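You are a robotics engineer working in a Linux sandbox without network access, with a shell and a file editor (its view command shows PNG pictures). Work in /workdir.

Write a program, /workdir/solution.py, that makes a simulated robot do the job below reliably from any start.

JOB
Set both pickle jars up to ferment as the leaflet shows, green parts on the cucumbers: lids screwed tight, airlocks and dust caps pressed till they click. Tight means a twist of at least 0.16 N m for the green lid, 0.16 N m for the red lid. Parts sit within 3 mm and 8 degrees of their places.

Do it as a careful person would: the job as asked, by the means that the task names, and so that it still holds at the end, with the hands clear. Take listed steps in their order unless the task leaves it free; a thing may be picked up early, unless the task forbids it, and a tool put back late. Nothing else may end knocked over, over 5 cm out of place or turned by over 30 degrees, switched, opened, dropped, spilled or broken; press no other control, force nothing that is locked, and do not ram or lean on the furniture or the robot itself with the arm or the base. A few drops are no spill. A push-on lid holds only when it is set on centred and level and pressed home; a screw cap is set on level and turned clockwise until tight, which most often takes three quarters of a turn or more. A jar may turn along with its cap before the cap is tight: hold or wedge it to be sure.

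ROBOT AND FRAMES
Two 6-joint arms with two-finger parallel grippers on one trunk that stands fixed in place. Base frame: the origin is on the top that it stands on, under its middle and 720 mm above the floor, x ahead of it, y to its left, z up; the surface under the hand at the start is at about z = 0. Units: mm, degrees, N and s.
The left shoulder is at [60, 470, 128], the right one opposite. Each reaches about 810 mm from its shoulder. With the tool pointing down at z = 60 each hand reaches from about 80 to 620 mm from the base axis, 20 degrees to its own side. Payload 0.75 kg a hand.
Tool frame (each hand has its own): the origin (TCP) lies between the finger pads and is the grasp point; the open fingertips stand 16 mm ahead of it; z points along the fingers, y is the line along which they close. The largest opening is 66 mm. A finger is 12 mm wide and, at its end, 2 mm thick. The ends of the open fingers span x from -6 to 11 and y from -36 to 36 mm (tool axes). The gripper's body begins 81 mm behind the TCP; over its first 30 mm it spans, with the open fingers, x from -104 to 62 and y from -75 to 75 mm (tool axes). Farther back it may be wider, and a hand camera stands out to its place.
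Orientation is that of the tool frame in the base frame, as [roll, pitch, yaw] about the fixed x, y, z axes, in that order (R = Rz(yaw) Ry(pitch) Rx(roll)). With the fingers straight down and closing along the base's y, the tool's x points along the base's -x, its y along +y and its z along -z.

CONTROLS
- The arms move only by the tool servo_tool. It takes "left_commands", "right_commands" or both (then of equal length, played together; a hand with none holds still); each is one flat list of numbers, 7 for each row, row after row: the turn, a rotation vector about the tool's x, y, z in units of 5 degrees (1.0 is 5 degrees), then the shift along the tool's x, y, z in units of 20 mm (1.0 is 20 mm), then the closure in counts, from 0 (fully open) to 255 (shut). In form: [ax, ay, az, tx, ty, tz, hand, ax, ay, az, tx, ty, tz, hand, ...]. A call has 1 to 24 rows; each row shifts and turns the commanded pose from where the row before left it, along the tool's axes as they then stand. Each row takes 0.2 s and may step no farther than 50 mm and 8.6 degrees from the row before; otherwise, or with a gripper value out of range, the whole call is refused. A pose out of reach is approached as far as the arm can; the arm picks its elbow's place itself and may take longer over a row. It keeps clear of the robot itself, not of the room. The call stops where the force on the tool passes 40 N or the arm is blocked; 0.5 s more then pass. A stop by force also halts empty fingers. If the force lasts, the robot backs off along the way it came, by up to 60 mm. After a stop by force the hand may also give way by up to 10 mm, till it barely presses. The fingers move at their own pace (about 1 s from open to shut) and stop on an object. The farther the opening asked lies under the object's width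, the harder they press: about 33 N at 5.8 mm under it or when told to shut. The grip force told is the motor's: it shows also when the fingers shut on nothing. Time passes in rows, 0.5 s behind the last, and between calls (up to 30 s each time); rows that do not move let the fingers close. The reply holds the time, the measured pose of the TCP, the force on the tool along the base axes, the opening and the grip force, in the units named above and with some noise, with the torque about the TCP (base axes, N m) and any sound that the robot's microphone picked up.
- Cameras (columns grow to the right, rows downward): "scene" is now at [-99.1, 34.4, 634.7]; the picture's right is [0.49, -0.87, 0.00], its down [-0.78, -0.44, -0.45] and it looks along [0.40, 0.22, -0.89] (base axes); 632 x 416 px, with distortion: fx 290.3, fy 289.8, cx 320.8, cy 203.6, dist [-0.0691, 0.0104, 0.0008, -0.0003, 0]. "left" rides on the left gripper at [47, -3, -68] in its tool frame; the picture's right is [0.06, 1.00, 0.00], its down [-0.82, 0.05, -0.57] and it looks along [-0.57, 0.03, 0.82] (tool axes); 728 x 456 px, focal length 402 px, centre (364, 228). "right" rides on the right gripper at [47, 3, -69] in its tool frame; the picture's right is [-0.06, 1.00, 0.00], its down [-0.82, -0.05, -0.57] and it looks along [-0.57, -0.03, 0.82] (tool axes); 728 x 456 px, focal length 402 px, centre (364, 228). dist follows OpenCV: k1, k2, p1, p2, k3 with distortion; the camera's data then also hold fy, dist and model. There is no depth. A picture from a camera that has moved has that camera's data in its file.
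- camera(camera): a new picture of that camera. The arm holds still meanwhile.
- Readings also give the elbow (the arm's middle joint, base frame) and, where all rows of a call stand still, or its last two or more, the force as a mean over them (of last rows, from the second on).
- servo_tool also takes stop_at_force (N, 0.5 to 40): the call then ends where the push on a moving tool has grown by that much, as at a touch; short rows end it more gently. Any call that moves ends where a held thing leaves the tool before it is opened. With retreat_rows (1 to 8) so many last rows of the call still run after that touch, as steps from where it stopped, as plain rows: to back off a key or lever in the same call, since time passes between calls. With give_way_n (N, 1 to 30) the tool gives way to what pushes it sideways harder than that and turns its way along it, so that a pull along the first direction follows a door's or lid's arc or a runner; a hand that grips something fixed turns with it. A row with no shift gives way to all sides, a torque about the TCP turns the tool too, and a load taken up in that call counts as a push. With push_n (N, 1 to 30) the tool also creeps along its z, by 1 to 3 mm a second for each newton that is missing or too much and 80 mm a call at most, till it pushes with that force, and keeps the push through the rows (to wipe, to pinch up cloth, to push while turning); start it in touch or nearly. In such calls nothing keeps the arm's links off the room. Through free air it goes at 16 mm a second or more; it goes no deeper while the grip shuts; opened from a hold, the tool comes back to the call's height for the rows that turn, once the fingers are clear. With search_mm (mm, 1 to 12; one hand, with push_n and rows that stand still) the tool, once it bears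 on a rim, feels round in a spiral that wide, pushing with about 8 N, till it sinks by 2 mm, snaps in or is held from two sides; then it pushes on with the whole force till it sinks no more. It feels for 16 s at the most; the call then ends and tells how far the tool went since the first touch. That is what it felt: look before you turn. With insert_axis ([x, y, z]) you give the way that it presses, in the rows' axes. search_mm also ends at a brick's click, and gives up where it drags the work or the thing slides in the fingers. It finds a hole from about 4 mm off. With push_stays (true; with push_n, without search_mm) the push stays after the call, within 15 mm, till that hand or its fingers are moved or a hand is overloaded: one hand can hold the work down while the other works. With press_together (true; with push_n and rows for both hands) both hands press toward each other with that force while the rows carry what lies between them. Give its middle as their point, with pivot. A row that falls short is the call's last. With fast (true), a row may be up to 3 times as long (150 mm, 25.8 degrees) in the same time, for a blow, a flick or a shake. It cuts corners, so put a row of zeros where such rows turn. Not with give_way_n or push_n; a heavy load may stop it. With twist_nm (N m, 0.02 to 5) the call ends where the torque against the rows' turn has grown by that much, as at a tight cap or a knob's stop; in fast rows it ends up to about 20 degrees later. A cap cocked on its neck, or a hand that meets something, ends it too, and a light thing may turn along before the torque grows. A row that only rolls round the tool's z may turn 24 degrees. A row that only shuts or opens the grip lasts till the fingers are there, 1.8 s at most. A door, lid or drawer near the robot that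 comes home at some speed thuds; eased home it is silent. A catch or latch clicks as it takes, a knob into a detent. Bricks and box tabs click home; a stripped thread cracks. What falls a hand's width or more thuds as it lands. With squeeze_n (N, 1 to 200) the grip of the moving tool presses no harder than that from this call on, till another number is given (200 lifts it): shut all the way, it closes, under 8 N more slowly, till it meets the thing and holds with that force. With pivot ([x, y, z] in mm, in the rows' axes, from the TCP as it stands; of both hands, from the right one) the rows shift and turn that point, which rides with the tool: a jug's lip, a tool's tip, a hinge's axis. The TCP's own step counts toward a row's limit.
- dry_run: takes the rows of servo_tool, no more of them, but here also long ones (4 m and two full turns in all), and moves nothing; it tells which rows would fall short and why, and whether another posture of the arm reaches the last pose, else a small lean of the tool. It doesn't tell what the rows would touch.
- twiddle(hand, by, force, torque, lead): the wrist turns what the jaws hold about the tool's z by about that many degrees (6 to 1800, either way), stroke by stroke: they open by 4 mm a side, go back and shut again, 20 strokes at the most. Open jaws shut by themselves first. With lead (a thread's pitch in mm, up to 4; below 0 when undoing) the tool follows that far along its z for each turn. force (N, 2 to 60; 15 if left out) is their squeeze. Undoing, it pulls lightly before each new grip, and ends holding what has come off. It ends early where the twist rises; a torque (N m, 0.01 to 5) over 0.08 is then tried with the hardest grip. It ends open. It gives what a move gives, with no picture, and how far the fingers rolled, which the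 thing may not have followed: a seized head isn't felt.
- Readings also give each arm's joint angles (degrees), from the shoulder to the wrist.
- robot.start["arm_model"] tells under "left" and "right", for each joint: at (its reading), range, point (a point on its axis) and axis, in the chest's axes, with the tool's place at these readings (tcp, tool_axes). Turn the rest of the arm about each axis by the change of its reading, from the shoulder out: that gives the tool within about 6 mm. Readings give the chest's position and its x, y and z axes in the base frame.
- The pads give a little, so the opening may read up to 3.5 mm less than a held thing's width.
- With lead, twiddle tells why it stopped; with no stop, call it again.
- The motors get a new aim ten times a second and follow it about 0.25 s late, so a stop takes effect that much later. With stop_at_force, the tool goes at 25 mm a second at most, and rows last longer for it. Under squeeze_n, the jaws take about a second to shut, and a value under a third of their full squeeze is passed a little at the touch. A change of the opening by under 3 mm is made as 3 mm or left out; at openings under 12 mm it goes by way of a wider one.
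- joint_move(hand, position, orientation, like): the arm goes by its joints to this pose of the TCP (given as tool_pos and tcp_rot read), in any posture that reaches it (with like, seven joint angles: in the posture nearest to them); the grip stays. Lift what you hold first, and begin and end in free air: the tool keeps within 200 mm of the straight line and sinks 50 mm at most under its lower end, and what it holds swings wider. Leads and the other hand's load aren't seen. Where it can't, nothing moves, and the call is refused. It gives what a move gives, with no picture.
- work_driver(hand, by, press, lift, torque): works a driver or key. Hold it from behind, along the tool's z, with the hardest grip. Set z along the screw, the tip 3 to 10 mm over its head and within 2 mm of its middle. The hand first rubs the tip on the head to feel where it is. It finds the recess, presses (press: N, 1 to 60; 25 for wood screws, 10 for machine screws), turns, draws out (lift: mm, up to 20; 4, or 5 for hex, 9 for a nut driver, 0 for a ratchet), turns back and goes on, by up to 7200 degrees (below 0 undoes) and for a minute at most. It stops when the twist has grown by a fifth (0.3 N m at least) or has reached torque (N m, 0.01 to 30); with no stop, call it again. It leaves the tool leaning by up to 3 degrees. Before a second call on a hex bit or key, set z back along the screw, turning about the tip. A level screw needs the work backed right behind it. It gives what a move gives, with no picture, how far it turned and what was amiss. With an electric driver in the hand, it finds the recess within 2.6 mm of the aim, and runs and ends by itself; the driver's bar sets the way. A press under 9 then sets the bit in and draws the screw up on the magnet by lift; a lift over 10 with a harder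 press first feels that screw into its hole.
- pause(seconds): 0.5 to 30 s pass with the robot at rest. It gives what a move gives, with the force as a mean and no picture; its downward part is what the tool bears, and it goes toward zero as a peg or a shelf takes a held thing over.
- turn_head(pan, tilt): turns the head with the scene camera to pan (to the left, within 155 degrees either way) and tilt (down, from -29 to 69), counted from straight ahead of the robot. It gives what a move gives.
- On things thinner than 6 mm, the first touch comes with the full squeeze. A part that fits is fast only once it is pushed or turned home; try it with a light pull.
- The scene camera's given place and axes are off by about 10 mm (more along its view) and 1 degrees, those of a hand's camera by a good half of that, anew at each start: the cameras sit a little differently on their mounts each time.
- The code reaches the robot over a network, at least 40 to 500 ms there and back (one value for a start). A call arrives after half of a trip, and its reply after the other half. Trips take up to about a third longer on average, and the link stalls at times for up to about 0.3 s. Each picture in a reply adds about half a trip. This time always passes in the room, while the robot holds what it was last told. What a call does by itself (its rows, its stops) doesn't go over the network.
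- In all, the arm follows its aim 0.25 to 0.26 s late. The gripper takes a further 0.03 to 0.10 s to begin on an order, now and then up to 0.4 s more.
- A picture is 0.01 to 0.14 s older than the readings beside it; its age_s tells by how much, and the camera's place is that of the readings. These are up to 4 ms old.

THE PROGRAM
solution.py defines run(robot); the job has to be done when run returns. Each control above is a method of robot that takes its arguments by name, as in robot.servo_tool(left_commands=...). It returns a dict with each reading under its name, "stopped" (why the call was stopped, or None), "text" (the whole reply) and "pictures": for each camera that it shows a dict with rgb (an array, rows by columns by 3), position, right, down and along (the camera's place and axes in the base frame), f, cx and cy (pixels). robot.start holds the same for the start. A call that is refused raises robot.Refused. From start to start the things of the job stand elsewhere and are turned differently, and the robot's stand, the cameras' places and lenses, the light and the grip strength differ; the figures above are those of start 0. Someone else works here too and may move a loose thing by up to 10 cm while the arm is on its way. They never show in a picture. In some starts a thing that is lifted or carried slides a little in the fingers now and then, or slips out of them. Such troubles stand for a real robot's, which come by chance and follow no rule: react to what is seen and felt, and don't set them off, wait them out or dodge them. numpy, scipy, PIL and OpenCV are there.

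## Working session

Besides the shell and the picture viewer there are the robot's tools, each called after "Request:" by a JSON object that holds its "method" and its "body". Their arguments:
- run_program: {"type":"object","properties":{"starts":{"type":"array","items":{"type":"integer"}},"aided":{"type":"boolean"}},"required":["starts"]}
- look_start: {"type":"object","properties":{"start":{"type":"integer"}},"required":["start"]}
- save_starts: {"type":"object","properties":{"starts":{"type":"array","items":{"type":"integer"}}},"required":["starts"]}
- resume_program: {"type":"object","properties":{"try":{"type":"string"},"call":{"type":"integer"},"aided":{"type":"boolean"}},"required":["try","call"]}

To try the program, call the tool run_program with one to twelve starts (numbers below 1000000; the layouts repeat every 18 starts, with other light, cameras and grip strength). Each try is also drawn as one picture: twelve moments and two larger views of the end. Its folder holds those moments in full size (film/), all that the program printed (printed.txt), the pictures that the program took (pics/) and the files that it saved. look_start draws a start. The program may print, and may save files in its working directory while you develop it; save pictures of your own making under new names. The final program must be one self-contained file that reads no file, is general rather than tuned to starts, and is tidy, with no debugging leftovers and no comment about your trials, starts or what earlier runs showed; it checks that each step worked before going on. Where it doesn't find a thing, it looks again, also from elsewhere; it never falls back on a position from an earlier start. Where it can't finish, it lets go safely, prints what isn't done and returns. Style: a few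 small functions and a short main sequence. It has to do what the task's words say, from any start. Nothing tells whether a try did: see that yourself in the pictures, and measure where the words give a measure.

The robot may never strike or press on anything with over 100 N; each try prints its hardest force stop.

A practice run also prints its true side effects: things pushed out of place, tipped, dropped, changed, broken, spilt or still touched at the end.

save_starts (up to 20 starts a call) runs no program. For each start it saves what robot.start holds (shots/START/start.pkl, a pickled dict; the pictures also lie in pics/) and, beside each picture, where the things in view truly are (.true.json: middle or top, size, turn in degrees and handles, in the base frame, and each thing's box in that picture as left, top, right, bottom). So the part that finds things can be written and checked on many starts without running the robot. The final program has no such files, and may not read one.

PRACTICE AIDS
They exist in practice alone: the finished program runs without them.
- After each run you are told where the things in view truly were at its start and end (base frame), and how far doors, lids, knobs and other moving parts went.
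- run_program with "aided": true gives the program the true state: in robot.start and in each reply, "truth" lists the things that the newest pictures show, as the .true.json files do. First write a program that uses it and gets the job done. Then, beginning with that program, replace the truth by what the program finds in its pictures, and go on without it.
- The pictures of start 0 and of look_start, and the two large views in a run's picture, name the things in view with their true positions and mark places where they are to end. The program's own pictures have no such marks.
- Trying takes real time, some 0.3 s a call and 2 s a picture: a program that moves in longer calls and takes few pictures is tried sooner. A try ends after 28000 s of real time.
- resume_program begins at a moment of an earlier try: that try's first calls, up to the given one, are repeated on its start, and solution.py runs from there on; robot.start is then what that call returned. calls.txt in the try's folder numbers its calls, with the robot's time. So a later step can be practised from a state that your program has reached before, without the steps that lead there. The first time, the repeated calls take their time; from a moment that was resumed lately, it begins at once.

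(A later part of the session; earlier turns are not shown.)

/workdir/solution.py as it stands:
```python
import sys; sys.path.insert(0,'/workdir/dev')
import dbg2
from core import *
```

```bash
cd /workdir; sed -n 420,830p dev/core.py
```

```text
        self.limits[4, 0] = 15                                  # keeps the wrist bent, and always the same way
        self.points, self.axes = points + chest, axes / norm(axes, axis=1, keepdims=True)
        self.home_tool = from_axes(model["tcp"] + chest, model["tool_axes"])
        self.shoulder, self.wrist = self.points[1], carry(inv(self.home_tool), self.points[4])
        self.offsets, self.closure, self.sounds = np.zeros(6), 0, ""
        self.read(robot.start)
        self.mount = self.read_mount = inv(self.chain(self.angles)[0]) @ Picture(robot.start["pictures"]["left"]).pose
        self.anchor()

    def chain(self, angles):
        """The tool's pose at these joint angles, and its change for a degree of each."""
        pose, points, axes = np.eye(4), [], []
        for point, axis, angle in zip(self.points, self.axes, angles - self.home):
            points.append(carry(pose, point))
            axes.append(pose[:3, :3] @ axis)
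            pose = pose @ frame(point, axis * angle) @ frame(-point)
        pose = pose @ self.home_tool
        return pose, np.c_[np.radians(np.cross(axes, pose[:3, 3] - points)), axes].T

    def solve(self, pose, angles):
        """Joint angles near the given ones that bring the tool to the pose."""
        for _ in range(60):
            now, slopes = self.chain(angles)
            step = np.linalg.lstsq(slopes, gap(pose, now), rcond=None)[0]
            angles = angles + step / max(1, abs(step).max() / 20)
            if abs(step).max() < 1e-3:
                return np.r_[angles[:5], wrap(angles[5])]
        raise Failed("a pose is out of reach")

    def read(self, reply):
        turn = Rotation.from_euler("xyz", reply["left_tcp_rot"], degrees=True).as_rotvec(degrees=True)
        self.angles = self.solve(frame(reply["left_tool_pos"], turn), np.array(reply["left_joint angles"])[self.JOINTS])
        self.opening, self.twist = reply["left_width"], reply["left_ft_torque"][2]
        self.push = reply.get("left_mean force", reply["left_ft_force"])[2]
        self.sounds += reply.get("heard", "")
        self.reply = reply  # DEBUG
        if "heard" in reply: log("      HEARD", reply["heard"])  # DEBUG

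    def anchor(self):
        """Makes the commanded pose a known one; for free air."""
        self.aim = self.angles + self.sag(self.angles)
        pose = self.chain(self.aim)[0]
        try:
            self.read(self.robot.joint_move(
                hand="left", position=pose[:3, 3].tolist(), like=np.insert(self.aim, 2, 0).tolist(),
                orientation=Rotation.from_matrix(pose[:3, :3]).as_euler("xyz", degrees=True).tolist()))
        except self.robot.Refused as refusal:  # DEBUG
            log("      ANCHOR REFUSED", refusal)  # DEBUG
            self.aim = self.angles  # DEBUG
        except self.robot.Refused:
            self.aim = self.angles

    @property
    def pose(self):
        return self.chain(self.angles + self.offsets)[0]

    @property
    def holds(self):
        return self.closure == 255 and self.opening > 3

    @property
    def clicked(self):
        return "snap" in self.sounds or "click" in self.sounds

    def angles_for(self, pose):
        return self.solve(pose, self.angles + self.offsets) - self.offsets

    def sag(self, angles):
        """Degrees by which each joint trails its aim under the arm's own weight."""
        reach = norm((carry(self.chain(angles)[0], self.wrist) - self.shoulder)[:2])
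        return np.array([0, 0.6 - 0.0036 * reach, -0.5, 0, 0, 0])

    def bearing(self, point):
        x, y = point[:2] - self.shoulder[:2]
        return np.degrees(np.arctan2(y, x))

    def headroom(self, pose):
        """How far the tool could rise from this pose; below zero where it is out of reach."""
        x, y, z = carry(pose, self.wrist) - self.shoulder
        room = self.REACH ** 2 - x * x - y * y
        return np.sqrt(room) - z if room > 0 else -self.REACH

    def reaches(self, pose):
        return self.headroom(pose) > 0 and (abs(self.angles_for(pose) - self.limits.mean(1)) < np.ptp(self.limits, axis=1) / 2 - 6).all()

    def meets_itself(self, pose):
        """Whether the arm would meet the robot's body on its way down to this pose."""
        above = raised(pose, min(100, self.headroom(pose)))
        rows = self.rows([self.angles_for(above), self.angles_for(pose)], np.inf, np.inf)
        return "row 2: the arm would meet" in self.robot.dry_run(left_commands=np.ravel(rows).tolist())["text"]

    def rows(self, aims, pace, turn_pace=8.3):
        """Rows that take the commanded pose through those of these joint angles, on straight lines."""
        rows, poses = [], [self.chain(aim)[0] for aim in [self.aim, *aims]]
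        for start, end in zip(poses, poses[1:]):
            turn, shift = turn_of(inv(start) @ end), end[:3, 3] - start[:3, 3]
            count = int(max(norm(shift) / pace, norm(turn) / turn_pace)) + 1
            for k in range(count):
                step = shift @ (start @ frame(turn=turn * k / count))[:3, :3] / count
                rows.append([*turn / count / 5, *step / 20, self.closure])
        return rows

    def send(self, aims, pace=30, rest=0):
        """Moves through these aims, as far as the joints go, at pace mm a row, then stands still for so many rows."""
        aims = [np.clip(aim, *(self.limits + (3, -3)).T) for aim in aims]
        rows = self.rows(aims, pace) + [[0] * 6 + [self.closure]] * rest
        self.aim = [self.aim, *aims][-1]
        for first in range(0, len(rows), 24):
            reply = self.robot.servo_tool(left_commands=np.ravel(rows[first:first + 24]).tolist())
            self.read(reply)
            if reply["stopped"] or "out of reach" in reply["text"]:
                log("      STOP", reply["stopped"], reply["text"].split("time_s")[0][:400].replace("\n", " "), self.angles.round())  # DEBUG
                self.anchor()
                raise Failed(reply["stopped"] or "a pose is out of reach")

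    def move(self, goal, pace=30, rest=0, force=0):
        """Moves straight to a goal nearby, aiming past it by what friction and weight hold each joint back,
        and by what it takes to push straight down with that force."""
        wanted = self.angles_for(goal)
        way = np.sign(wanted - self.angles) * (abs(wanted - self.angles) > 0.05)
        lag = np.clip(self.aim - self.angles - self.sag(self.angles), -self.FRICTION - 0.2, self.FRICTION + 0.2)
        lag = np.where(way, way * (0.5 * np.maximum(way * lag, 0.6 * self.FRICTION) + 0.45 * self.FRICTION), lag)
        if force:
            torques = -force * np.degrees(self.chain(wanted)[1][2]) / 1000
            lag = torques / self.STIFFNESS + np.clip(torques, -self.FRICTION, self.FRICTION)
        before = self.angles  # DEBUG
        self.send([wanted + self.sag(wanted) + lag], pace, rest)
        lagfile(before, wanted, self.aim, self.angles, self.sag(wanted), [force, self.push, self.closure, rest, self.reply["time_s"]])  # DEBUG

    def settle(self, goal, within, tip=(0, 0, 0)):
        """Moves until the tip, a point in the tool's frame, is at its place and stays there."""
        steady = False
        for tries in range(12):
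            miss = gap(goal @ frame(tip), self.pose @ frame(tip))
            there = max(norm(miss[:2]), abs(miss[2]) / 2, norm(miss[3:]) - 0.4) < within * (1 + tries / 10)
            if there and steady:
                break
            if there:
                self.send([], rest=1)
            else:
                self.move(goal, 10)
            steady = there
        log("   settle", tries, miss.round(2))  # DEBUG

    def path(self, goal):
        """Joint angles and poses on the way to the goal by which the joints turn evenly."""
        start, end = self.angles + self.offsets, self.angles_for(goal) + self.offsets
        steps = np.linspace(start, end, int((abs(end - start) / [4, 4, 4, 7, 7, 7]).max()) + 2)
        return [(angles, self.chain(angles)[0]) for angles in steps]

    def travel(self, goal, level, pace=40):
        """Goes up to the level, as far as the arm reaches, across, and down to the goal."""
        aims = []
        for angles, pose in self.path(goal):
            angles = self.solve(raised(pose, min(max(level - pose[2, 3], 0), self.headroom(pose))), angles)
            aims.append(angles - self.offsets + self.sag(angles))
        self.send(aims, pace)
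        self.move(goal, pace)

    def grip(self, opening):
        self.closure = round(255 * (1 - min(opening, 66) / 66))
        self.send([], rest=2)

    def picture(self):
        reply = self.robot.camera(camera="left")
        self.sounds += reply.get("heard", "")
        picture = Picture(reply["pictures"]["left"])
        self.angles = picture.angles = self.solve(picture.pose @ inv(self.read_mount), self.angles)
        picture.pose = self.pose @ self.mount
        picture.mask_fingers(self.mount, self.opening)
        picture.truth = reply.get("truth")  # DEBUG
        return picture


# ---------------------------------------------------------------- looking

# Views of the stand that tell the joints' offsets apart: heading from the arm's bearing, lean, roll, camera height.
CALIBRATION_VIEWS = [(30, 0, 0, 320), (-50, 10, 8, 290), (-50, -12, -8, 260), (40, 15, -8, 250), (100, -10, 8, 280)]
# Rounds of views of the board (place along it, heading from the arm's bearing), and the stances to try (height, lean).
SURVEY_VIEWS = [[(-240, -10), (-240, 40), (0, 50), (240, 15), (240, 80)], [(120, -60), (0, 0), (-120, 45), (-320, 20), (320, -40), (120, 100)]]
SURVEY_STANCES = [(420, -10), (420, 5), (350, -10), (350, 5), (320, 15), (300, 25), (350, -25)]
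CLOSE_STANCES = [(170, 25), (220, 25), (200, 10), (270, 25), (260, 0), (260, -20), (330, 0)]
WORK_AREA = (330, 100, BOARD_TOP), (300, 600)       # middle and half size of the table within the left arm's reach
HEAD_TURNS = [(25, 50), (5, 55), (45, 45), (25, 60)]
MATCH = 0.5                         # the share of a thing's edges that has to show
LIKELY, SURE = 0.19, 0.4            # ratings of a part's outline and colour together
FLAT = (2, 2, 0.3, 0.01, 0.01, 2)   # how far a fit may move a thing that stands on the board
LEVEL = (2, 2, 0.01, 0.01, 0.01, 2)
FREE = (2, 2, 2, 1, 1, 1)
HAND_BODY = np.r_[grid(np.linspace(-104, 62, 9), span(75, 25), [-81]), grid([66], span(24, 24), [-54]),
                  grid(span(45, 45), span(45, 45), [-130, -180, -230])]


class Bench:
    """What is known of the things, and the ways to find out more."""

    def __init__(self, robot):
        self.robot, self.arm = robot, Arm(robot)
        self.board, self.stand = Thing("board"), Thing("stand")
        self.parts = [Thing(kind, colour) for kind in PARTS for colour in ("green", "red")]
        self.placed, self.held, self.in_hand, self.taken_at = [], None, None, None
        self.fixtures, self.wood = [(*self.arm.shoulder[:2], *ARM_FOOT)], None

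    def viewpoint(self, point, height, heading, lean=0, roll=0):
        """The tool's pose at which its camera, that high above the point, sees it just over the fingers."""
        camera = pointing((0, 0, 0), heading, lean, roll) @ self.arm.mount
        ray = camera[:3, :3] @ (0, -0.3, 1)
        return frame(point + ray * height / ray[2] - camera[:3, 3]) @ camera @ inv(self.arm.mount)

    def find_stand(self, scene):
        """Finds the stand and the board under it in a picture of the scene camera."""
        middle, half = WORK_AREA
        for thing, half, step, turn in ((self.stand, half, 3, 4), (self.board, (450, 600), 5, 1.5)):
            thing.pose = Plan([scene], patch(middle, half, step)).best(thing, span(90, turn))[0]
            middle = thing.pose[:3, 3]
            match = self.measure(thing, [scene], thing.nearby(10, 2, turn=2), (3, 3, 0.01, 0.01, 0.01, 2))
            if match < 0.4:
                raise Failed(f"the {thing.name} is not to be seen")

    def calibrate(self):
        """Finds the joints' offsets and the camera's mount from pictures of the stand, the board and the fingers."""
        arm, fixed, sights = self.arm, [self.stand, self.board], []
        guesses, pictures, x = [thing.pose for thing in fixed], [], np.zeros(18)

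        def views_of(x):
            arm.offsets, arm.mount = np.r_[0, x[:5]], mount @ nudge(x[5:11])
            for thing, guess, (dx, dy, turn) in zip(fixed, guesses, x[11:17].reshape(2, 3)):
                thing.pose = guess @ frame((dx, dy, x[17]), (0, 0, turn))
            for picture, slack in zip(pictures, x[18:].reshape(-1, 6)):
                picture.pose = arm.chain(picture.angles + arm.offsets)[0] @ arm.mount @ nudge(slack)
            return [inv(arm.mount)] + [inv(picture.pose) @ thing.pose for picture in pictures for thing in fixed]

        for heading, lean, roll, height in CALIBRATION_VIEWS:
            middle = carry(self.stand.pose, (0, 0, STAND_TOP))
            arm.travel(self.viewpoint(middle, height, arm.bearing(middle) + heading, lean, roll), 0)
            if not pictures:
                sights.append(self.find_fingers())
                mount = arm.mount
            pictures.append(arm.picture())
            new = [(pictures[-1], thing.edges(pictures[-1].pose[:3, 3], fixed)) for thing in fixed]
            x = np.r_[x, self.register(new, fixed, 8 if len(pictures) < 3 else 3)]
            sights += new
            spread = [1, 1, 3, 3, 3] + [1] * 3 + [0.5] * 3 + [20, 20, 3] * 2 + [0.5] + ([0.4] * 3 + [0.07] * 3) * len(pictures)
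            x, matches = fit(sights, views_of, spread, (5, 8, 5, 3, 2), x)
            log("calib", x[:18].round(2), np.round(matches, 2))  # DEBUG
        log("slacks", abs(x[18:].reshape(-1, 6)).max(0).round(2))  # DEBUG
        if np.median(matches) < 0.5 or abs(x[18:]).max() > 1.5:
            raise Failed("the hand's camera could not be calibrated")
        return pictures

    def register(self, sights, things, wide):
        """The shift and turn of a picture's camera at which the things' edges fall on the picture's."""
        picture = sights[0][0]
        trials = np.array([frame((0, 0, z), turn) for *turn, z in grid(span(wide, 0.5), span(wide, 0.5), span(6, 1.5), span(10, 10))])
        views = [inv(picture.pose) @ thing.pose for thing in things]
        score = sum(picture.support(edges[::4], inv(trials) @ view, 3).sum(1) for view, (_, edges) in zip(views, sights))
        best = trials[score.argmax()]
        x, _ = fit(sights, lambda x: [inv(best @ nudge(x)) @ view for view in views], [10] * 3 + [3] * 3, (8, 6, 4, 3))
        return gap(best @ nudge(x), np.eye(4))

    def find_fingers(self):
        """Finds where the camera sits on the hand."""
        arm, picture, edges = self.arm, self.arm.picture(), finger_edges(self.arm.opening)
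        picture.free[2:-2, 2:-2] = 1
        trials = np.array([inv(arm.mount @ frame(shift)) for shift in grid(span(18, 1), span(18, 1), span(18, 3))])
        view = trials[picture.support(edges, trials, 5).mean(1).argmax()]
        x, match = fit([(picture, edges)], lambda x: [nudge(x) @ view], [4] * 3 + [1] * 3, (12, 8, 5, 3, 2))
        arm.mount = inv(nudge(x) @ view)
        log("mount", gap(inv(arm.read_mount) @ arm.mount, np.eye(4)).round(2), match)  # DEBUG
        return picture, edges

    def measure(self, thing, pictures, trials, spread, tries=1):
        """Corrects a thing's pose: the best of the trial poses, then a fit. Gives the share of its edges that match."""
        def sights(pose):
            return [(picture, thing.edges(picture.pose[:3, 3], [self.held], pose)) for picture in pictures]

        def refined(pose):
            x, matches = fit(sights(pose), lambda x: [inv(picture.pose) @ thing.moved(nudge(x), pose)
                                                      for picture in pictures], spread)
            return max(matches), thing.moved(nudge(x), pose)

        score = sum(picture.support(edges, inv(picture.pose) @ trials, 2).sum(1) for picture, edges in sights(thing.pose))
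        before = thing.pose  # DEBUG
        match, thing.pose = best_of(map(refined, trials[np.argsort(-score)[:tries]]))
        log("   measure", thing.name, gap(thing.pose, before).round(2), np.round([match], 2))  # DEBUG
        return match

    def look(self, point, heading, stances):
        """A picture of the point from the first of the stances that the arm can take, in a list, or none."""
        for height, lean in stances:
            pose = self.viewpoint(point, height, self.arm.bearing(point) + heading, lean)
            if self.arm.reaches(pose) and self.clearance(raised(pose, -0.15 * height)) > 0:
                self.go(pose)
                return [self.arm.picture()]
        return []

    def survey(self, pictures=()):
        """Finds the stand and all loose parts; where one is missing, looks again from other sides."""
        pictures = list(pictures)
        for views in SURVEY_VIEWS:
            for along, heading in views:
                pictures += self.look(carry(self.board.pose, (0, along, 0)), heading, SURVEY_STANCES)
            if self.find_parts(pictures):
                return

    def ground(self, points):
        """The height of the board or the table under these points."""
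        on_board = (abs(carry(inv(self.board.pose), points)[..., :2]) < BOARD_HALF).all(-1)
        return self.board.pose[2, 3] - BOARD_TOP * ~on_board

    def plan(self, pictures, centre, half, step):
        places = patch(centre, half, step)
        places[..., 2] = self.ground(places)
        return Plan(pictures, places)

    def find_parts(self, pictures):
        """Finds the stand and the loose parts in these pictures. Tells whether all are there."""
        corners = carry(self.board.pose, EDGES["board"][:, :3])
        plan, old = self.plan(pictures, self.board.pose[:3, 3], np.ptp(corners, axis=0)[:2] / 2 + 110, 2), self.stand.pose
        if self.measure(self.stand, pictures, self.stand.nearby(4, 2, turn=2), FLAT) < MATCH:
            self.stand.pose = plan.best(self.stand, turn_of(old)[2] + span(45, 3))[0]
            self.measure(self.stand, pictures, self.stand.nearby(4, 2, turn=2), FLAT)
        for part in self.placed:
            part.pose = self.stand.pose @ inv(old) @ part.pose
        on_board = plan.places[..., 2] > self.board.pose[2, 3] - 1
        self.wood = np.median(plan.layer(0)[on_board][:, 2:], axis=0)
        free = (abs(carry(inv(self.stand.pose), plan.places)[..., :2]) > np.add(STAND_HALF, 8)).any(2)
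        free = free * np.where(on_board, 1, 0.6)
        loose = [part for kind in SEARCH_ORDER for part in self.parts if part.kind == kind and part not in self.placed]
        for part in loose:
            rating, pose = self.locate(part, plan, free, [0])
            if rating < SURE and part.kind in MOUTHS:
                rating, pose = self.locate(part, plan, free, TILTS[part.kind])
            part.pose = pose if rating > LIKELY else None
            for x, y, radius, _ in part.columns() if part.pose is not None else ():
                free *= norm(plan.places[..., :2] - (x, y), axis=2) > radius + 6
        for first, second in zip(loose, loose[1:]):
            if first.kind == second.kind in ("weight", "float"):
                first.pose, second.pose = sorted((first.pose, second.pose), key=lambda pose: (
                    -np.inf if pose is None else -carry(inv(self.stand.pose), pose[:3, 3])[1]))
        return all(part.pose is not None for part in loose)

    def locate(self, part, plan, weight, tilts, close=False):
        """How well the plan shows the part at the likeliest of these tilts, and its pose there."""
        shade = SHADES.get(part.name, SHADES[part.colour if part.kind in ("lid", "airlock", "cap") else "white"])
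        found = []
        for tilt in tilts:
            rest, lying = part.rest(tilt), tilt % 180 > 0
            face = (round(carry(rest, SPOT)[2]) + 2, 4) if lying else PARTS[part.kind].face
            likeness = plan.likeness(*face, self.wood, shade)
            turns = range(0, 360, 10) if lying else span(45, 6) if part.kind == "jar" else [0]
            pose, score = plan.best(part, turns, likeness * weight, rest)
            for turn in (0, 180) if lying else (0,):
                part.pose = part.moved(frame(turn=(0, 0, turn)), pose)
                match = self.measure(part, plan.pictures, part.nearby(2, 1, turn=4 * lying), FLAT)
                if close and match < 0.75:
                    fits = (match, part.pose), (self.measure(part, plan.pictures, part.propped(), FREE, 5) - 0.15, part.pose)
                    match, part.pose = best_of(fits)
                found.append((score * match * (match > MATCH) * (1 + mouth_shows(part, plan.pictures)), part.pose))
                log("FOUND", part.name, part.middle.round(1), part.pose[:3, 2].round(2), "mouth %.2f" % mouth_shows(part, plan.pictures), round(score, 2), round(match, 2))  # DEBUG
        return best_of(found)

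    def examine(self, part):
        """Looks closely, from several sides, which way up a part is."""
        middle, before = part.middle, part.pose
        pictures = sum((self.look(middle, heading, CLOSE_STANCES) for heading in (-75, 0, 75)), [])
        if pictures:
            rating, pose = self.locate(part, self.plan(pictures, middle, (90, 90), 1), 1, TILTS[part.kind], close=True)
            part.pose = pose if rating > LIKELY else before
            for picture in pictures: show(self, picture, [part], "close")  # DEBUG

    def read_labels(self, pictures):
        """Turns the stand's frame so that the pocket with the green label lies along its y."""
        greener = 0
        for picture in pictures:
            view = inv(picture.pose) @ self.stand.pose
            side = np.sign(inv(view)[0, 3]) * STAND_HALF[0]
            pixels = picture.pixels(carry(view, grid([side], [POCKET_Y, -POCKET_Y], span(6, 2) + STAND_TOP / 2)
                                          + span(20, 2)[:, None, None] * (0, 1, 0))).reshape(21, 2, -1, 2).swapaxes(0, 1)
            if abs(inv(view)[0, 3]) > 2 * abs(side) and picture.sample(picture.free, pixels).all():
                red, green, _ = picture.sample(picture.image, pixels).mean((1, 2)).T
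                greener += (green - red) @ (1, -1)
        log("labels", greener)  # DEBUG
        if abs(greener) < 20:
            raise Failed("the stand's labels are not to be seen")
        if greener < 0:
            self.stand.pose = self.stand.pose @ frame(turn=(0, 0, 180))

    def finger_tips(self):
        """Points on the outer corners of the fingers, in the tool's frame."""
        up = np.array([0, 12, 25, 45, 70])
        return np.concatenate([np.c_[x, side * (self.arm.opening / 2 + 2.2 + 0.43 * up), TIP[2] - up]
                               for x in (-2 - 0.36 * up, 8 + 0.22 * up) for side in (-1, 1)])

    def hand_points(self):
        """Points on the underside of the hand and on what it holds, in the tool's frame."""
        held = [carry(self.in_hand, rim(z, radius, count=12)[:, :3])
                for radius, *ends in (BULK[self.held.kind] if self.held else ()) for z in ends]
        return np.concatenate([self.finger_tips(), HAND_BODY] + held)

    def obstacles(self, but=()):
        """Upright cylinders in the hand's way: x, y, radius, top."""
        things = [thing for thing in [self.stand] + self.parts if thing.pose is not None and thing not in (self.held, *but)]
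        return np.array(self.fixtures + [column for thing in things for column in thing.columns()])

    def clearance(self, pose, but=()):
        """The room around the hand at this pose; none if it is too near the ground."""
        hand = carry(pose, np.r_[self.finger_tips(), HAND_BODY])
        if (hand[:, 2] - self.ground(hand) < 0.04 * norm(hand - carry(pose, TIP), axis=1) - 1.2).any():
            return 0
        points, (x, y, radius, top) = carry(pose, self.hand_points())[..., None], self.obstacles(but).T
```

```bash
cd /workdir; sed -n 830,1262p dev/core.py
```

```text
        points, (x, y, radius, top) = carry(pose, self.hand_points())[..., None], self.obstacles(but).T
        return np.maximum(np.hypot(points[:, 0] - x, points[:, 1] - y) - radius, points[:, 2] - top).min()

    def choose(self, options, rise, but=()):
        """Of (cost, pose) options, a cheap pose that leaves room around the hand and can be left upward."""
        arm = self.arm
        rated = [(cost - 3 * min(room, 10), k) for k, (cost, pose) in enumerate(options) if (room := self.clearance(pose, but)) > 0]
        for pose in (options[k][1] for _, k in sorted(rated)):
            if arm.reaches(raised(pose, rise)) and arm.reaches(pose) and not arm.meets_itself(pose):
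                return pose
        raise Failed("the hand finds no way to get there")

    def go(self, goal):
        """Takes the hand to the goal, over whatever stands near its way."""
        level, points, (x, y, radius, top) = 0, self.hand_points(), self.obstacles().T
        for _, pose in self.arm.path(goal):
            at = carry(pose, points)[..., None]
            ground = np.where(np.hypot(at[:, 0] - x, at[:, 1] - y) < radius + 25, top, 0).clip(LOW_PARTS)
            level = max(level, pose[2, 3] + (ground + 12 - at[:, 2]).max())
        self.arm.travel(goal, level, 15 if self.held else 40)

    def see_held(self):
        """Finds how the held part lies in the fingers now."""
        arm, part = self.arm, self.held
        picture = arm.picture()
        if not arm.holds:
            raise Failed(f"the {part.name} is not in the fingers")
        part.pose, tip = arm.pose @ self.in_hand, arm.pose @ frame(TIP)
        held_length = part.top - carry(inv(self.in_hand), TIP)[2]
        slid = np.array([raised(tip @ frame((x, 0, 0), (0, pitch, 0)) @ inv(tip) @ part.pose, -drop) for x, drop, pitch in
                         grid(span(5, 1), np.arange(-4.5, held_length + 3, 1.5), span(18, 3))])
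        fits = []
        for bonus, trials, tries in ((0.1, part.nearby(2, 1), 1), (0, slid, 20)):
            part.pose = arm.pose @ self.in_hand
            fits.append((self.measure(part, [picture], trials, FREE, tries) + bonus, part.pose))
        match, part.pose = best_of(fits)
        show(self, picture, [part], "held" if match >= 0.55 else "heldbad")  # DEBUG
        if match < 0.55:
            raise Failed(f"the {part.name} lies askew in the fingers")
        self.in_hand = inv(arm.pose) @ part.pose
        log("   in hand", self.in_hand[:3, 3].round(2), np.degrees(self.in_hand[:3, 2]).round(1), arm.opening)  # DEBUG
        return picture

    def sees(self, thing, rise=0):
        """Looks at a thing from where the hand is, and tells whether it is within a few millimetres of where it was."""
        picture, before = self.arm.picture(), thing.pose
        trials = thing.nearby(6, 1, rise, 4 if thing.kind in ("jar", "stand") or tilt_of(before) > 45 else 0)
        match = self.measure(thing, [picture], trials, (2, 2, 0.5 + rise / 3, 0.01, 0.01, 2))
        show(self, picture, [thing], "see")  # DEBUG
        log("   AT", thing.name, thing.pose[:3, 3].round(2), round(match, 2))  # DEBUG
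        self.last = picture  # DEBUG
        if match < MATCH:
            thing.pose = before
        return match >= MATCH

    def see(self, thing, rise=0):
        if not self.sees(thing, rise):
            raise Failed(f"the {thing.name} is not where it should be")


# ---------------------------------------------------------------- handling

def base_of(bench, part):
    """The thing that a part goes onto."""
    kind = PARTS[part.kind].base
    return next((other for other in bench.parts if (other.kind, other.colour) == (kind, part.colour)), bench.stand)


def place_of(bench, part, height):
    """The pose of a part that high above the foot of its base."""
    side = {"green": POCKET_Y, "red": -POCKET_Y}[part.colour] if part.kind == "jar" else 0
    return base_of(bench, part).pose @ frame((0, side, height))


def hover(bench, pose, height, turn=0):
    """Brings the empty hand over a place, upright and facing away from the shoulder but for the turn."""
    bench.go(pointing(carry(pose, (0, 0, height)), bench.arm.bearing(pose[:3, 3]) + turn))


def grasps(part, facing):
    """(cost, pose) of the ways to take a part. The cheapest keep the hand upright, now and once the part is, and facing."""
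    height, fallen = PARTS[part.kind].grip, tilt_of(part.pose) > 45
    for heading in range(0, 360, 90 if part.kind == "jar" else 15):
        for lean in FALLEN_LEANS if fallen else LEANS:
            for depth in (4, 0, -2) if fallen else (0,):
                rise = max(height, part.top / 2) if fallen else height + 5 * abs(np.sin(np.radians(lean)))
                tool = part.pose @ pointing((0, 0, rise), heading, lean) @ frame((0, 0, depth) - TIP)
                if abs(tool[2, 1]) < 0.1:
                    yield max(abs(lean), 180 - tilt_of(tool)) + abs(wrap(heading_of(tool) - facing)) / 15 - 3 * depth, tool


def pick(bench, part, swing):
    """Takes a loose part and lifts it a little."""
    arm, spec = bench.arm, PARTS[part.kind]
    in_jar = part.kind == "weight" and part.pose[2, 3] > LOW_PARTS
    options = list(grasps(part, arm.bearing(part.middle) + swing))
    grip = inv(part.pose) @ bench.choose(options, 70, [part, base_of(bench, part)] if in_jar else [part])
    bench.go(part.pose @ grip @ frame((0, 0, -50)))
    log("PICK", part.name, "heading", heading_of(part.pose @ grip).round(), "tilt", (180 - tilt_of(part.pose @ grip)).round(), "own", (180 - tilt_of(grip)).round(), "room", np.round(bench.clearance(part.pose @ grip, [part])))  # DEBUG
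    bench.see(part)
    if in_jar:
        arm.grip(spec.width + 7)
    goal = part.pose @ grip
    arm.settle(goal @ frame((0, 0, spec.grip - part.top - 6)), 1.2, TIP)
    arm.move(goal, 8)
    arm.settle(goal, 0.6, TIP)
    arm.grip(0)
    bench.held, bench.in_hand, bench.taken_at = part, inv(arm.pose) @ part.pose, part.pose
    log("  gripped", arm.opening, arm.reply["left_grip_force"], gap(arm.pose @ frame(TIP), goal @ frame(TIP)).round(1))  # DEBUG
    arm.move(raised(goal, 30), 8)
    bench.see_held()


def lower(arm, goal, tip, start, end):
    """Steps the tool down from start to end, in mm above the goal. Gives the height at which it met something."""
    free_push = -np.inf
    for step, height in enumerate(np.linspace(start, end, int((start - end) / 1.9) + 2)[1:]):
        arm.move(raised(goal, height), 4, rest=2)
        reached = gap(arm.pose @ frame(tip), goal @ frame(tip))[2]
        log("     h", height.round(1), gap(arm.pose @ frame(tip), goal @ frame(tip))[:3].round(1), arm.push)  # DEBUG
        if step < 2:
            free_push = max(free_push, arm.push)
        elif arm.push > free_push + 4 and reached > height + 0.3 or reached > height + 4.5:
            return reached
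    return None


def aim_at(bench, part, turn):
    """Looks at the held part and past it, and gives the tool's pose that seats it, and whether its base showed."""
    base, picture = base_of(bench, part), bench.see_held()
    before = base.pose
    seen = base.kind == "airlock" and bench.measure(base, [picture], base.nearby(3, 0.5), LEVEL) > MATCH
    log("   around", [(t.kind, round(float(matched(picture, t.edges(picture.pose[:3, 3], [part]), inv(picture.pose) @ t.pose)), 2)) for t in (bench.stand, base)])  # DEBUG
    show(bench, picture, [base], "past")  # DEBUG
    base.pose = base.pose if seen else before
    return place_of(bench, part, PARTS[part.kind].seat) @ turn @ inv(bench.in_hand), seen


def insert(bench, part, swing):
    """Carries the held part to its base and lowers it in; where it meets the rim, tries again close by."""
    arm, spec = bench.arm, PARTS[part.kind]
    seat, depth = place_of(bench, part, spec.seat), spec.entry - spec.seat
    facing = arm.bearing(seat[:3, 3]) + swing
    options = []
    for turn in range(0, 360, 90 if part.kind == "jar" else 10):
        pose = seat @ frame(turn=(0, 0, turn))
        tool = pose @ inv(bench.in_hand)
        options.append((abs(turn_of(pose @ inv(part.pose))[2] if part.kind == "jar" else wrap(heading_of(tool) - facing)) / 10, tool))
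    stack = [bench.stand] + [other for other in bench.placed if other.colour == part.colour]
    goal = bench.choose(options, depth + 20, stack)
    turn = inv(seat) @ goal @ bench.in_hand
    bench.go(raised(goal, depth + 16))
    for hop in range(16):
        hop_shift = frame(0.55 * np.sqrt(hop) * np.array([np.cos(2.4 * hop), np.sin(2.4 * hop), 0]))
        goal, tip = hop_shift @ aim_at(bench, part, turn)[0], bench.in_hand[:3, 3]
        tipped = goal @ frame(tip, (0, -7 * (part.kind == "cap"), 0)) @ frame(-tip)
        arm.settle(raised(tipped, depth + 7), 0.6, tip)
        if part.kind == "float":
            fingers = carry(inv(bench.in_hand), bench.finger_tips())
            end = depth + 1.5 - fingers[norm(fingers[:, :2], axis=1) < 32, 2].min()
            met = lower(arm, goal, tip, depth + 7, end)
            if met is None or met < end + 4:
                goal, seen = aim_at(bench, part, turn)
                if not seen:
                    raise Failed("the airlock is not where it should be")
                arm.settle(raised(goal, end if met is None else met + 1), 0.4, bench.in_hand[:3, 3])
                return
        else:
            met = lower(arm, tipped, tip, depth + 7, -7)
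            if met is None:
                raise Failed(f"the {part.name} meets nothing at its place")
            if met < min(depth / 2, 4):
                if part.kind == "cap":
                    arm.move(frame(gap(arm.pose @ frame(tip), goal @ frame(tip))[:3] * (1, 1, 0)) @ goal, 2, rest=2)
                    log("     levelled", gap(arm.pose @ frame(tip), goal @ frame(tip)).round(1), arm.push)  # DEBUG
                return
        log("   HOP", hop, met)  # DEBUG
        arm.move(raised(goal, depth + 14), 6)
    raise Failed(f"the {part.name} does not go in")


def let_go(bench, width, rise=45):
    """Opens the fingers a little, draws them up and opens them fully."""
    arm = bench.arm
    if bench.held:
        bench.held.pose = arm.pose @ bench.in_hand
    pose, bench.held = arm.pose, None
    arm.move(raised(pose, 0.5), 4)
    arm.grip(width)
    arm.move(raised(pose, min(rise, arm.headroom(pose))), 8)
    arm.anchor()
    arm.grip(66)


def find_on_base(bench, part, height):
    """Looks, if need be from other sides, for the part about that high on its base."""
    place = place_of(bench, part, height)
    for turn, rise in ((0, 1.5), (50, 1.5), (-30, 9)):
        part.pose = place
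        hover(bench, place, part.top + 55, turn)
        if bench.sees(part, rise):
            log("  SEAT", part.name, gap(part.pose, place).round(1)); truth(bench.last, part)  # DEBUG
            return
    raise Failed(f"the {part.name} is not to be seen on its place")


def sits(bench, part, height, play=5):
    """Whether the part was last seen that high on its base, and within so much play of its middle."""
    miss = gap(part.pose, place_of(bench, part, height))[:3]
    return norm(miss) < 5 and norm(miss[:2]) < play


def press(arm, most):
    """Pushes down harder and harder, from where the tool stands. Tells whether something clicked."""
    pose = arm.pose
    for force in np.arange(6, most + 1, 2):
        if arm.clicked or arm.pose[2, 3] < pose[2, 3] - 4:
            break
        arm.move(pose, 2, rest=3, force=force)
        log("     press", force, gap(arm.pose, pose)[:3].round(1), arm.push)  # DEBUG
    return arm.clicked


def click_home(bench, part):
    """Presses a part home with the shut fingertips, unless it has clicked already."""
    arm, spec = bench.arm, PARTS[part.kind]
    if arm.clicked:
        return
    hover(bench, part.pose, part.top + 55)
    bench.see(part, 3)
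    goal = pointing(carry(part.pose, (0, 0, spec.face[0])), arm.bearing(part.pose[:3, 3])) @ frame(-TIP)
    start = part.top - spec.face[0] + 7
    arm.grip(0)
    arm.move(raised(goal, start + 6), 12)
    arm.settle(raised(goal, start), 0.6, TIP)
    clicked = lower(arm, goal, TIP, start, -6) is not None and press(arm, 36)
    let_go(bench, 0)
    if not clicked:
        raise Failed(f"the {part.name} does not click")


def screw(bench, lid):
    """Turns the lid clockwise, stroke by stroke, until it takes well over the twist that is asked for."""
    arm, twists, firm = bench.arm, [], 0
    for _ in range(4):
        def grasp():
            return pointing(carry(lid.pose, (0, 0, PARTS["lid"].grip + TIP[2] + 1)), arm.bearing(lid.pose[:3, 3]) + 160)

        bench.go(raised(grasp(), 45))
        before = lid.pose  # DEBUG
        bench.see(lid, 4.5)
        log('   HALFDIFF', (gap(lid.pose, before)[:3] @ arm.pose[:3, :2] / 2).round(2))  # DEBUG
        arm.settle(raised(grasp(), 20), 1)
        arm.move(grasp(), 6)
        arm.settle(grasp(), 0.6)
        arm.grip(0)
        if abs(arm.opening - PARTS["lid"].width) > 4:
            raise Failed(f"the {lid.name} is not in the fingers")
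        goal, twist = grasp(), 0
        while arm.angles[5] > arm.limits[5, 0] + 20 and firm < 4 and twist < 2 * TIGHT:
            goal = goal @ frame(turn=(0, 0, np.interp(twist, (0.3 * TIGHT, 1.3 * TIGHT), (8, 2.5))))
            goal[2, 3] = arm.pose[2, 3] - (2 if twist > TIGHT / 2 else 0.5)
            arm.move(goal, rest=2)
            twists.append(arm.twist)
            twist = arm.twist - np.median(twists[:20])
            firm += twist > 1.5 * TIGHT
            log("     turn", arm.angles[5].round(), round(twist, 2), arm.twist, gap(arm.pose, grasp())[:3].round(1), arm.push)  # DEBUG
        lid.pose = raised(lid.pose, arm.pose[2, 3] - grasp()[2, 3])
        let_go(bench, 66)
        if firm >= 4 or twist >= 2 * TIGHT:
            return
    raise Failed(f"the {lid.name} does not get tight")


def set_down(bench, place, margin):
    """Lowers the held part onto a place on the ground, or as near as the hand gets, turned as suits it, and lets go."""
    arm, part, options = bench.arm, bench.held, []
    for turn, roll in grid(range(0, 360, 30), range(0, 360, 15)):
        pose = part.moved(frame(turn=(0, 0, turn)), place) @ frame(turn=(0, 0, roll)) @ inv(bench.in_hand)
        cost = norm(turn_of(pose @ inv(arm.pose))) / 10 + 200 * abs(pose[2, 1])
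        options += [(cost + 3 * short, raised(pose, short)) for short in range(0, 60, 12)]
    goal = bench.choose(options, margin + 10)
    bench.go(raised(goal, margin + 5))
    arm.settle(raised(goal, margin), 0.6, TIP)
    lower(arm, goal, TIP, margin, -10)
    let_go(bench, arm.opening + 7)


def bring(bench, part, swing):
    """Takes a loose part and sets it on its base. One that is upside down is only tipped over."""
    if tilt_of(part.pose) > 135:
        tipped = frame((*part.middle[:2], bench.ground(part.middle))) @ part.rest(48)
        pick(bench, part, swing)
        set_down(bench, tipped, 12)
        raise Failed(f"the {part.name} was upside down")
    hover(bench, place_of(bench, part, PARTS[part.kind].entry), 130 if part.kind == "jar" else 55)
    bench.see(base_of(bench, part), 1.5 * (part.kind != "jar"))
    pick(bench, part, swing)
    bench.arm.sounds = ""
    insert(bench, part, swing)
    if part.kind == "airlock":
        press(bench.arm, 24)
    let_go(bench, bench.arm.opening + 7)


def recover(bench):
    """Gets the hand free and empty, setting a held part back where it was taken from."""
    arm, margin = bench.arm, 12
    if bench.held and arm.holds:
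        arm.move(raised(arm.pose, min(25, arm.headroom(arm.pose))), 6)
        try:
            bench.see_held()
        except Failed:
            margin = 35
    if bench.held and arm.holds:
        set_down(bench, bench.taken_at, margin)
    else:
        let_go(bench, arm.opening + 7)


def put_on(bench, part, swing):
    """Brings a part to its base until it is seen to sit there. A weight has nothing that centres it."""
    height = PARTS[part.kind].seat
    if part.pose is None:
        find_on_base(bench, part, height)
    for play in (1.7, 1.7, 2, 2.5, 3):
        if sits(bench, part, height, play if part.kind == "weight" else 5):
            return
        bring(bench, part, swing)
        find_on_base(bench, part, height)
    raise Failed(f"the {part.name} does not sit on its place")


def look_again(bench, kind):
    """Finds all things afresh, and looks closely at the loose parts of this kind."""
    bench.survey()
    for part in bench.parts:
        if part.kind == kind != "jar" and part not in bench.placed and part.pose is not None:
            bench.examine(part)


def fit_part(bench, part):
    """Does one step of the leaflet for one jar, with fresh looks and new tries after a mishap. Tells whether it worked."""
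    home, bench.arm.sounds = PARTS[part.kind].home, ""
    for attempt, swing in enumerate((0, 0, 0, 45, -45, 90, -90, 0)):
        try:
            if attempt:
                recover(bench)
                look_again(bench, part.kind)
            if part not in bench.placed:
                put_on(bench, part, swing)
                bench.placed.append(part)
            if part.kind in FINISH:
                FINISH[part.kind](bench, part)
                find_on_base(bench, part, home)
            if sits(bench, part, home):
                return True
            raise Failed(f"the {part.name} is not home")
        except (Failed, bench.robot.Refused) as mishap:
            print(f"{part.name}, try {attempt + 1}: {mishap}")
            log("MISHAP", part.name, attempt, mishap, bench.arm.reply["time_s"], bench.arm.opening)  # DEBUG
            scene(bench)  # DEBUG
    recover(bench)
    return False


FINISH = dict(lid=screw, airlock=click_home, cap=click_home)


def look_around(bench):
    """Finds the stand, calibrates the hand's camera on it and finds the parts; failing that, looks from elsewhere."""
    robot, start = bench.robot, bench.arm.pose
    scene = robot.start["pictures"]["scene"]
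    for pan, tilt in HEAD_TURNS:
        try:
            bench.find_stand(Picture(scene))
            pictures = bench.calibrate()
            bench.read_labels(pictures)
            bench.survey(pictures)
            bench.fixtures += [(*part.pose[:2, 3], *SOCKET) for part in bench.parts
                               if part.kind == "airlock" and part.pose is not None]
            return
        except Failed as mishap:
            reason = mishap
            log("MISHAP look", reason)  # DEBUG
            bench.arm.offsets, bench.arm.mount = np.zeros(6), bench.arm.read_mount
            bench.arm.travel(start, 0)
            robot.turn_head(pan=pan, tilt=tilt)
            scene = robot.camera(camera="scene")["pictures"]["scene"]
    raise reason


def give_up(bench):
    """Lowers what the hand still holds until it rests on something, and lets go."""
    arm = bench.arm
    with suppress(Failed, bench.robot.Refused):
        if bench.held and arm.holds:
            lower(arm, arm.pose, TIP, 0, -arm.pose[2, 3])
        let_go(bench, arm.opening + 7)


def run(robot):
    bench = Bench(robot)
    to_do = list(bench.parts)
    try:
        look_around(bench)
        for part in bench.parts:
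            save(bench, part.name)  # DEBUG
            is_next = part is next(other for other in to_do if other.colour == part.colour)
            if is_next and fit_part(bench, part):
                to_do.remove(part)
        hover(bench, bench.board.pose, 330)
    except (Failed, robot.Refused) as mishap:
        print("Stopped:", mishap)
        give_up(bench)
    print("Not done: " + ", ".join(part.name for part in to_do) if to_do else "Both jars are set up.")


def log(*a):  # DEBUG
    with open("dbg.txt", "a") as f:  # DEBUG
        print(*a, file=f)  # DEBUG


def show(b, pic, things, tag):  # DEBUG
    import dbg2; dbg2.show(b, pic, things, tag)  # DEBUG
def truth(pic, part):  # DEBUG
    import dbg2; dbg2.truth(pic, part)  # DEBUG
def save(b, name):  # DEBUG
    import dbg2; dbg2.save(b, name)  # DEBUG
def lagfile(*a):  # DEBUG
    with open("lag.txt", "a") as f: print(*np.round(np.concatenate(a), 3), file=f)  # DEBUG
def scene(b):  # DEBUG
    import dbg2; dbg2.scene(b)  # DEBUG
```

```bash
cd /workdir; cat dev/summ.py; cat dev/dbg2.py; cat dev/build.py; ls runs/044_start201 | head -50; ls runs/044_start201 | wc -l
```

```text
"""summ.py NNN: per start - time, mishaps, hops, twists, slides"""
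import sys,glob,re,numpy as np
for d in sorted(glob.glob(f'/workdir/runs/{sys.argv[1]}_*')):
    L=open(d+'/dbg.txt').read().split('=== STEP ')[1:]; out=[]
    for blk in L:
        name=''.join(w[:1 if i==0 else 3] for i,w in enumerate(blk.split()[:2])); notes=[]
        h=blk.count('   HOP'); 
        if h: notes.append(f'{h}hop')
        tw=[float(m) for m in re.findall(r'^     turn \S+ (\S+) ',blk,re.M)]
        if tw: notes.append(f'tw{max(tw):.2f}')
        ih=[np.array((a+' '+b).split(),float) for a,b in re.findall(r'in hand \[(.*?)\] \[(.*?)\]',blk)]
        for a,b in zip(ih,ih[1:]):
            if abs(a-b)[[0,2,3]].max()>2: notes.append('slide(%.0f,%.0f,%.0f°)'%tuple((b-a)[[0,2,3]]))
        m=re.findall(r'SEAT \w+ float \[(.*?)\]',blk)
        if m: notes.append('off%.1f'%np.hypot(*np.array(m[0].split(),float)[:2]))
        notes+=['MIS:'+x[:46] for x in re.findall(r'MISHAP \w+ \w+ \d (?:the \w+ \w+ )?(.*)',blk)]
        if notes: out.append(name+' '+','.join(notes))
    print(d.split('start')[-1],' | '.join(out))
import numpy as np, cv2, pickle
from numpy.linalg import inv
np.set_printoptions(suppress=True, linewidth=200, precision=2)
def log(*a):
    with open("dbg.txt","a") as f: print(*a,file=f)
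cnt=[0]
def show(b,pic,things,tag=''):
    cnt[0]+=1
    im=pic.rgb[...,::-1].copy()
    for t in things:
        if t.pose is None: continue
        E=t.edges(pic.pose[:3,3],[b.held])
        if not len(E): continue
        for u in pic.project(E,inv(pic.pose)@t.pose)[0]:
            if abs(u).max()<1500: cv2.circle(im,tuple(np.round(u*16).astype(int)),12,(255,60,0),-1,cv2.LINE_AA,4)
    cv2.imwrite(f'ov{cnt[0]:03d}_{things[0].name}_{tag}.jpg'.replace(' ','_'),im)
def truth(pic,part):
    tr=getattr(pic,'truth',None)
    if not tr: return
    tr=tr['things'] if isinstance(tr,dict) else tr
    log('    TRUTH',[(t['name'].split()[-1],t['centre'],t['yaw'],t['tilt']) for t in tr if 'yaw' in t and np.hypot(*(np.array(t['centre'][:2])-part.pose[:2,3]))<30])
def save(b,name):
    b.last=None; r=b.robot; rep=b.arm.reply; b.robot=b.arm.robot=b.arm.reply=None
    pickle.dump(b,open(f'state_{name}.pkl'.replace(' ','_'),'wb')); b.robot=b.arm.robot=r; b.arm.reply=rep
    log('=== STEP',name,'time',rep['time_s'])
def scene(b):
    r=b.robot.camera(camera='scene'); cnt[0]+=1
    cv2.imwrite(f'ov{cnt[0]:03d}_scene.jpg',r['pictures']['scene']['rgb'][...,::-1])
    tr=r.get('truth')
    if tr:
        tr=tr['things'] if isinstance(tr,dict) else tr
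        log('    SCENE',[(t['name'],[int(v) for v in t['centre']],t.get('tilt')) for t in tr if 'yaw' in t])
"""build.py debug|final : writes /workdir/solution.py"""
import sys,re
src=open('/workdir/dev/core.py').read()
if sys.argv[1]=='final':
    src=''.join(l for l in src.splitlines(True) if not l.rstrip().endswith('# DEBUG')).rstrip()+'\n'
    src=re.sub(r'\n{4,}','\n\n\n',src)
else:
    src="import sys; sys.path.insert(0,'/workdir/dev')\nimport dbg2\nfrom core import *\n"
open('/workdir/solution.py','w').write(src)
calls.txt
dbg.txt
film
film.png
lag.txt
ov001_stand_see.jpg
ov002_green_jar_see.jpg
ov003_green_jar_held.jpg
ov004_green_jar_held.jpg
ov005_stand_past.jpg
ov006_green_jar_see.jpg
ov007_stand_see.jpg
ov008_red_jar_see.jpg
ov009_red_jar_held.jpg
ov010_red_jar_held.jpg
ov011_stand_past.jpg
ov012_red_jar_see.jpg
ov013_green_jar_see.jpg
ov014_green_weight_see.jpg
ov015_green_weight_held.jpg
ov016_green_weight_held.jpg
ov017_green_jar_past.jpg
ov018_green_weight_see.jpg
ov019_red_jar_see.jpg
ov020_red_weight_see.jpg
ov021_red_weight_held.jpg
ov022_red_weight_held.jpg
ov023_red_jar_past.jpg
ov024_red_weight_see.jpg
ov025_green_jar_see.jpg
ov026_green_lid_see.jpg
ov027_green_lid_held.jpg
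ov028_green_lid_held.jpg
ov029_green_jar_past.jpg
ov030_green_lid_held.jpg
ov031_green_jar_past.jpg
ov032_green_lid_see.jpg
ov033_green_lid_see.jpg
ov034_green_lid_see.jpg
ov035_green_lid_see.jpg
ov036_red_jar_see.jpg
ov037_red_lid_see.jpg
ov038_red_lid_held.jpg
ov039_red_lid_held.jpg
ov040_red_jar_past.jpg
ov041_red_lid_held.jpg
ov042_red_jar_past.jpg
ov043_red_lid_see.jpg
ov044_red_lid_see.jpg
ov045_red_lid_see.jpg
112
```

```bash
cd /workdir; for s in 201 207; do echo "#### $s"; awk '/=== STEP.*red float/,/=== STEP.*green cap/' runs/044_start$s/dbg.txt | cut -c1-160; done; cat runs/044_start201/printed.txt | head
```

```text
#### 201
=== STEP red float time 1088.2
   measure red airlock [-0.01 -0.2   0.47  0.    0.    0.06] [0.89]
   AT red airlock [339.99 135.77 127.73] 0.89
PICK red float heading -75.0 tilt 17.0 own 17.0 room 32.0
   measure red float [-0.78 -1.77  0.16 -0.    0.    0.01] [0.62]
   AT red float [ 230.86 -132.85   12.31] 0.62
   settle 3 [-0.46  0.95 -2.69  0.24  0.   -0.15]
   settle 6 [-0.31 -0.35 -0.6  -0.17 -0.02 -0.05]
  gripped 20.3 27.3 [ 0.2  0.1  1.4  0.1 -0.   0. ]
   measure red float [-0.61  2.24  3.42  0.07  0.44  0.02] [0.98]
   measure red float [-0.69  2.5   4.34 -2.57 -0.22 -0.02] [1.]
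   in hand [11.16 -0.25 35.19] [-16.9   0.4 -54.8] 20.3
   measure red float [-0.21  0.29  0.62 -0.08  0.02 -0.  ] [1.]
   measure red float [-0.13  0.2  -0.08  2.09  1.78  0.03] [1.]
   in hand [11.32 -0.25 34.49] [-16.8   0.5 -54.8] 20.3
   measure red airlock [-0.64  0.55 -0.   -0.    0.   -0.  ] [0.92]
   around [('stand', 0.12), ('airlock', 0.92)]
   settle 8 [ 0.41 -0.17  1.55 -0.13 -0.24  0.29]
     h 45.2 [-0.5  0.1 45.4] 1.89
     h 43.5 [-0.2  0.8 41.1] 0.43
     h 41.7 [ 0.   1.3 41.4] -0.97
     h 39.9 [ 0.2  0.3 41.2] 1.53
     h 38.2 [-0.4 -0.2 38.7] 1.91
     h 36.4 [-0.4 -0.6 37.2] 2.02
     h 34.6 [-0.7 -0.3 34.7] 1.44
     h 32.9 [-0.4 -0.1 31.9] 1.98
     h 31.1 [ 0.   1.  30.2] 1.4
     h 29.4 [ 0.2  0.8 30.3] 1.08
     h 27.6 [-0.4  0.3 27.2] 1.67
     h 25.8 [-0.2  0.2 25.2] 1.52
     h 24.1 [-0.1 -0.1 23.4] 1.75
     h 22.3 [ 0.1 -0.1 22.7] 0.52
   measure red float [ 0.04  0.02  0.04 -0.   -0.06 -0.  ] [0.98]
   measure red float [ 0.04  0.02  0.04 -0.   -0.06 -0.  ] [0.98]
   in hand [11.3  -0.21 34.45] [-16.8   0.5 -54.8] 20.3
   measure red airlock [ 0.22 -0.1   0.    0.    0.    0.07] [0.79]
   around [('stand', 0.19), ('airlock', 0.79)]
   settle 3 [-0.22  0.23  0.28 -0.03  0.02  0.25]
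   measure red float [ 0.49  2.57 -1.39  0.   -0.    0.02] [0.75]
   AT red float [340.07 138.79 164.34] 0.75
  SEAT red float [ 0.5  2.6 -1.4  0.  -0.   0. ]
=== STEP green cap time 1170.7
#### 207
=== STEP red float time 832.0
   measure red airlock [-0.12 -0.11 -0.15  0.    0.   -0.04] [0.93]
   AT red airlock [336.31 137.92 127.73] 0.93
PICK red float heading -75.0 tilt 17.0 own 17.0 room 33.0
   measure red float [0.53 0.6  0.84 0.   0.   0.03] [0.96]
   AT red float [ 229.13 -128.51   12.94] 0.96
   settle 4 [-0.85  0.66 -0.83  0.24  0.19  0.07]
   settle 4 [ 0.08 -0.6   0.09  0.01 -0.08 -0.02]
  gripped 20.4 32.5 [ 0.9  1.5 -0.4  0.3 -0.2 -0.1]
   measure red float [ 0.59 -0.05  1.62 -0.18  0.79  0.02] [0.83]
   measure red float [ 0.53  0.09  2.39 -3.16  0.19 -0.04] [0.96]
   in hand [ 7.5  -0.86 35.39] [-13.6   1.3 -55.6] 20.4
   measure red float [-0.25  0.3   0.58  0.03  0.36 -0.  ] [1.]
   measure red float [-0.09  0.14 -0.31  2.18  2.17  0.08] [1.]
   in hand [ 7.74 -0.87 34.73] [-13.9   1.6 -55.6] 20.4
   measure red airlock [ 0.    0.35  0.    0.   -0.    0.1 ] [0.95]
   around [('stand', 0.17), ('airlock', 0.94)]
   settle 3 [ 0.32  0.37  1.32  0.06 -0.13  0.27]
     h 45.2 [-0.1  0.  45.7] 1.1
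     h 43.3 [-0.1  0.1 43. ] 1.92
     h 41.5 [-0.4  0.2 40.8] 1.99
     h 39.6 [ 0.3  0.5 40.3] 2.53
     h 37.8 [ 0.2  0.7 37. ] 1.66
     h 35.9 [-0.5 -0.3 35. ] 1.71
     h 34.1 [-0.4 -0.2 35. ] 1.39
     h 32.3 [-0.4 -0.3 33.2] 2.31
     h 30.4 [ 0.1  0.4 30.1] 1.3
     h 28.6 [-0.   0.1 27.4] 1.87
     h 26.7 [ 0.1  0.2 27. ] 0.75
     h 24.9 [-0.1  0.7 26.2] 1.65
     h 23.0 [ 0.4  0.  24.2] 2.08
   measure red float [ 0.15 -0.05 -0.11  0.11  0.08 -0.  ] [0.98]
   measure red float [ 0.34 -0.25 -1.66  4.26  4.03  0.23] [0.98]
   in hand [ 7.64 -0.79 34.87] [-14.    1.6 -55.5] 20.4
   measure red airlock [-0.2  -0.49  0.    0.    0.    0.07] [0.9]
   around [('stand', 0.1), ('airlock', 0.91)]
   settle 7 [ 0.31  0.01  0.05  0.05 -0.13  0.05]
   measure red float [-0.37 -2.35 -0.67 -0.    0.    0.02] [0.94]
   AT red float [335.75 135.42 165.06] 0.94
  SEAT red float [-0.4 -2.4 -0.7 -0.   0.   0. ]
=== STEP green cap time 891.2
Both jars are set up.
```

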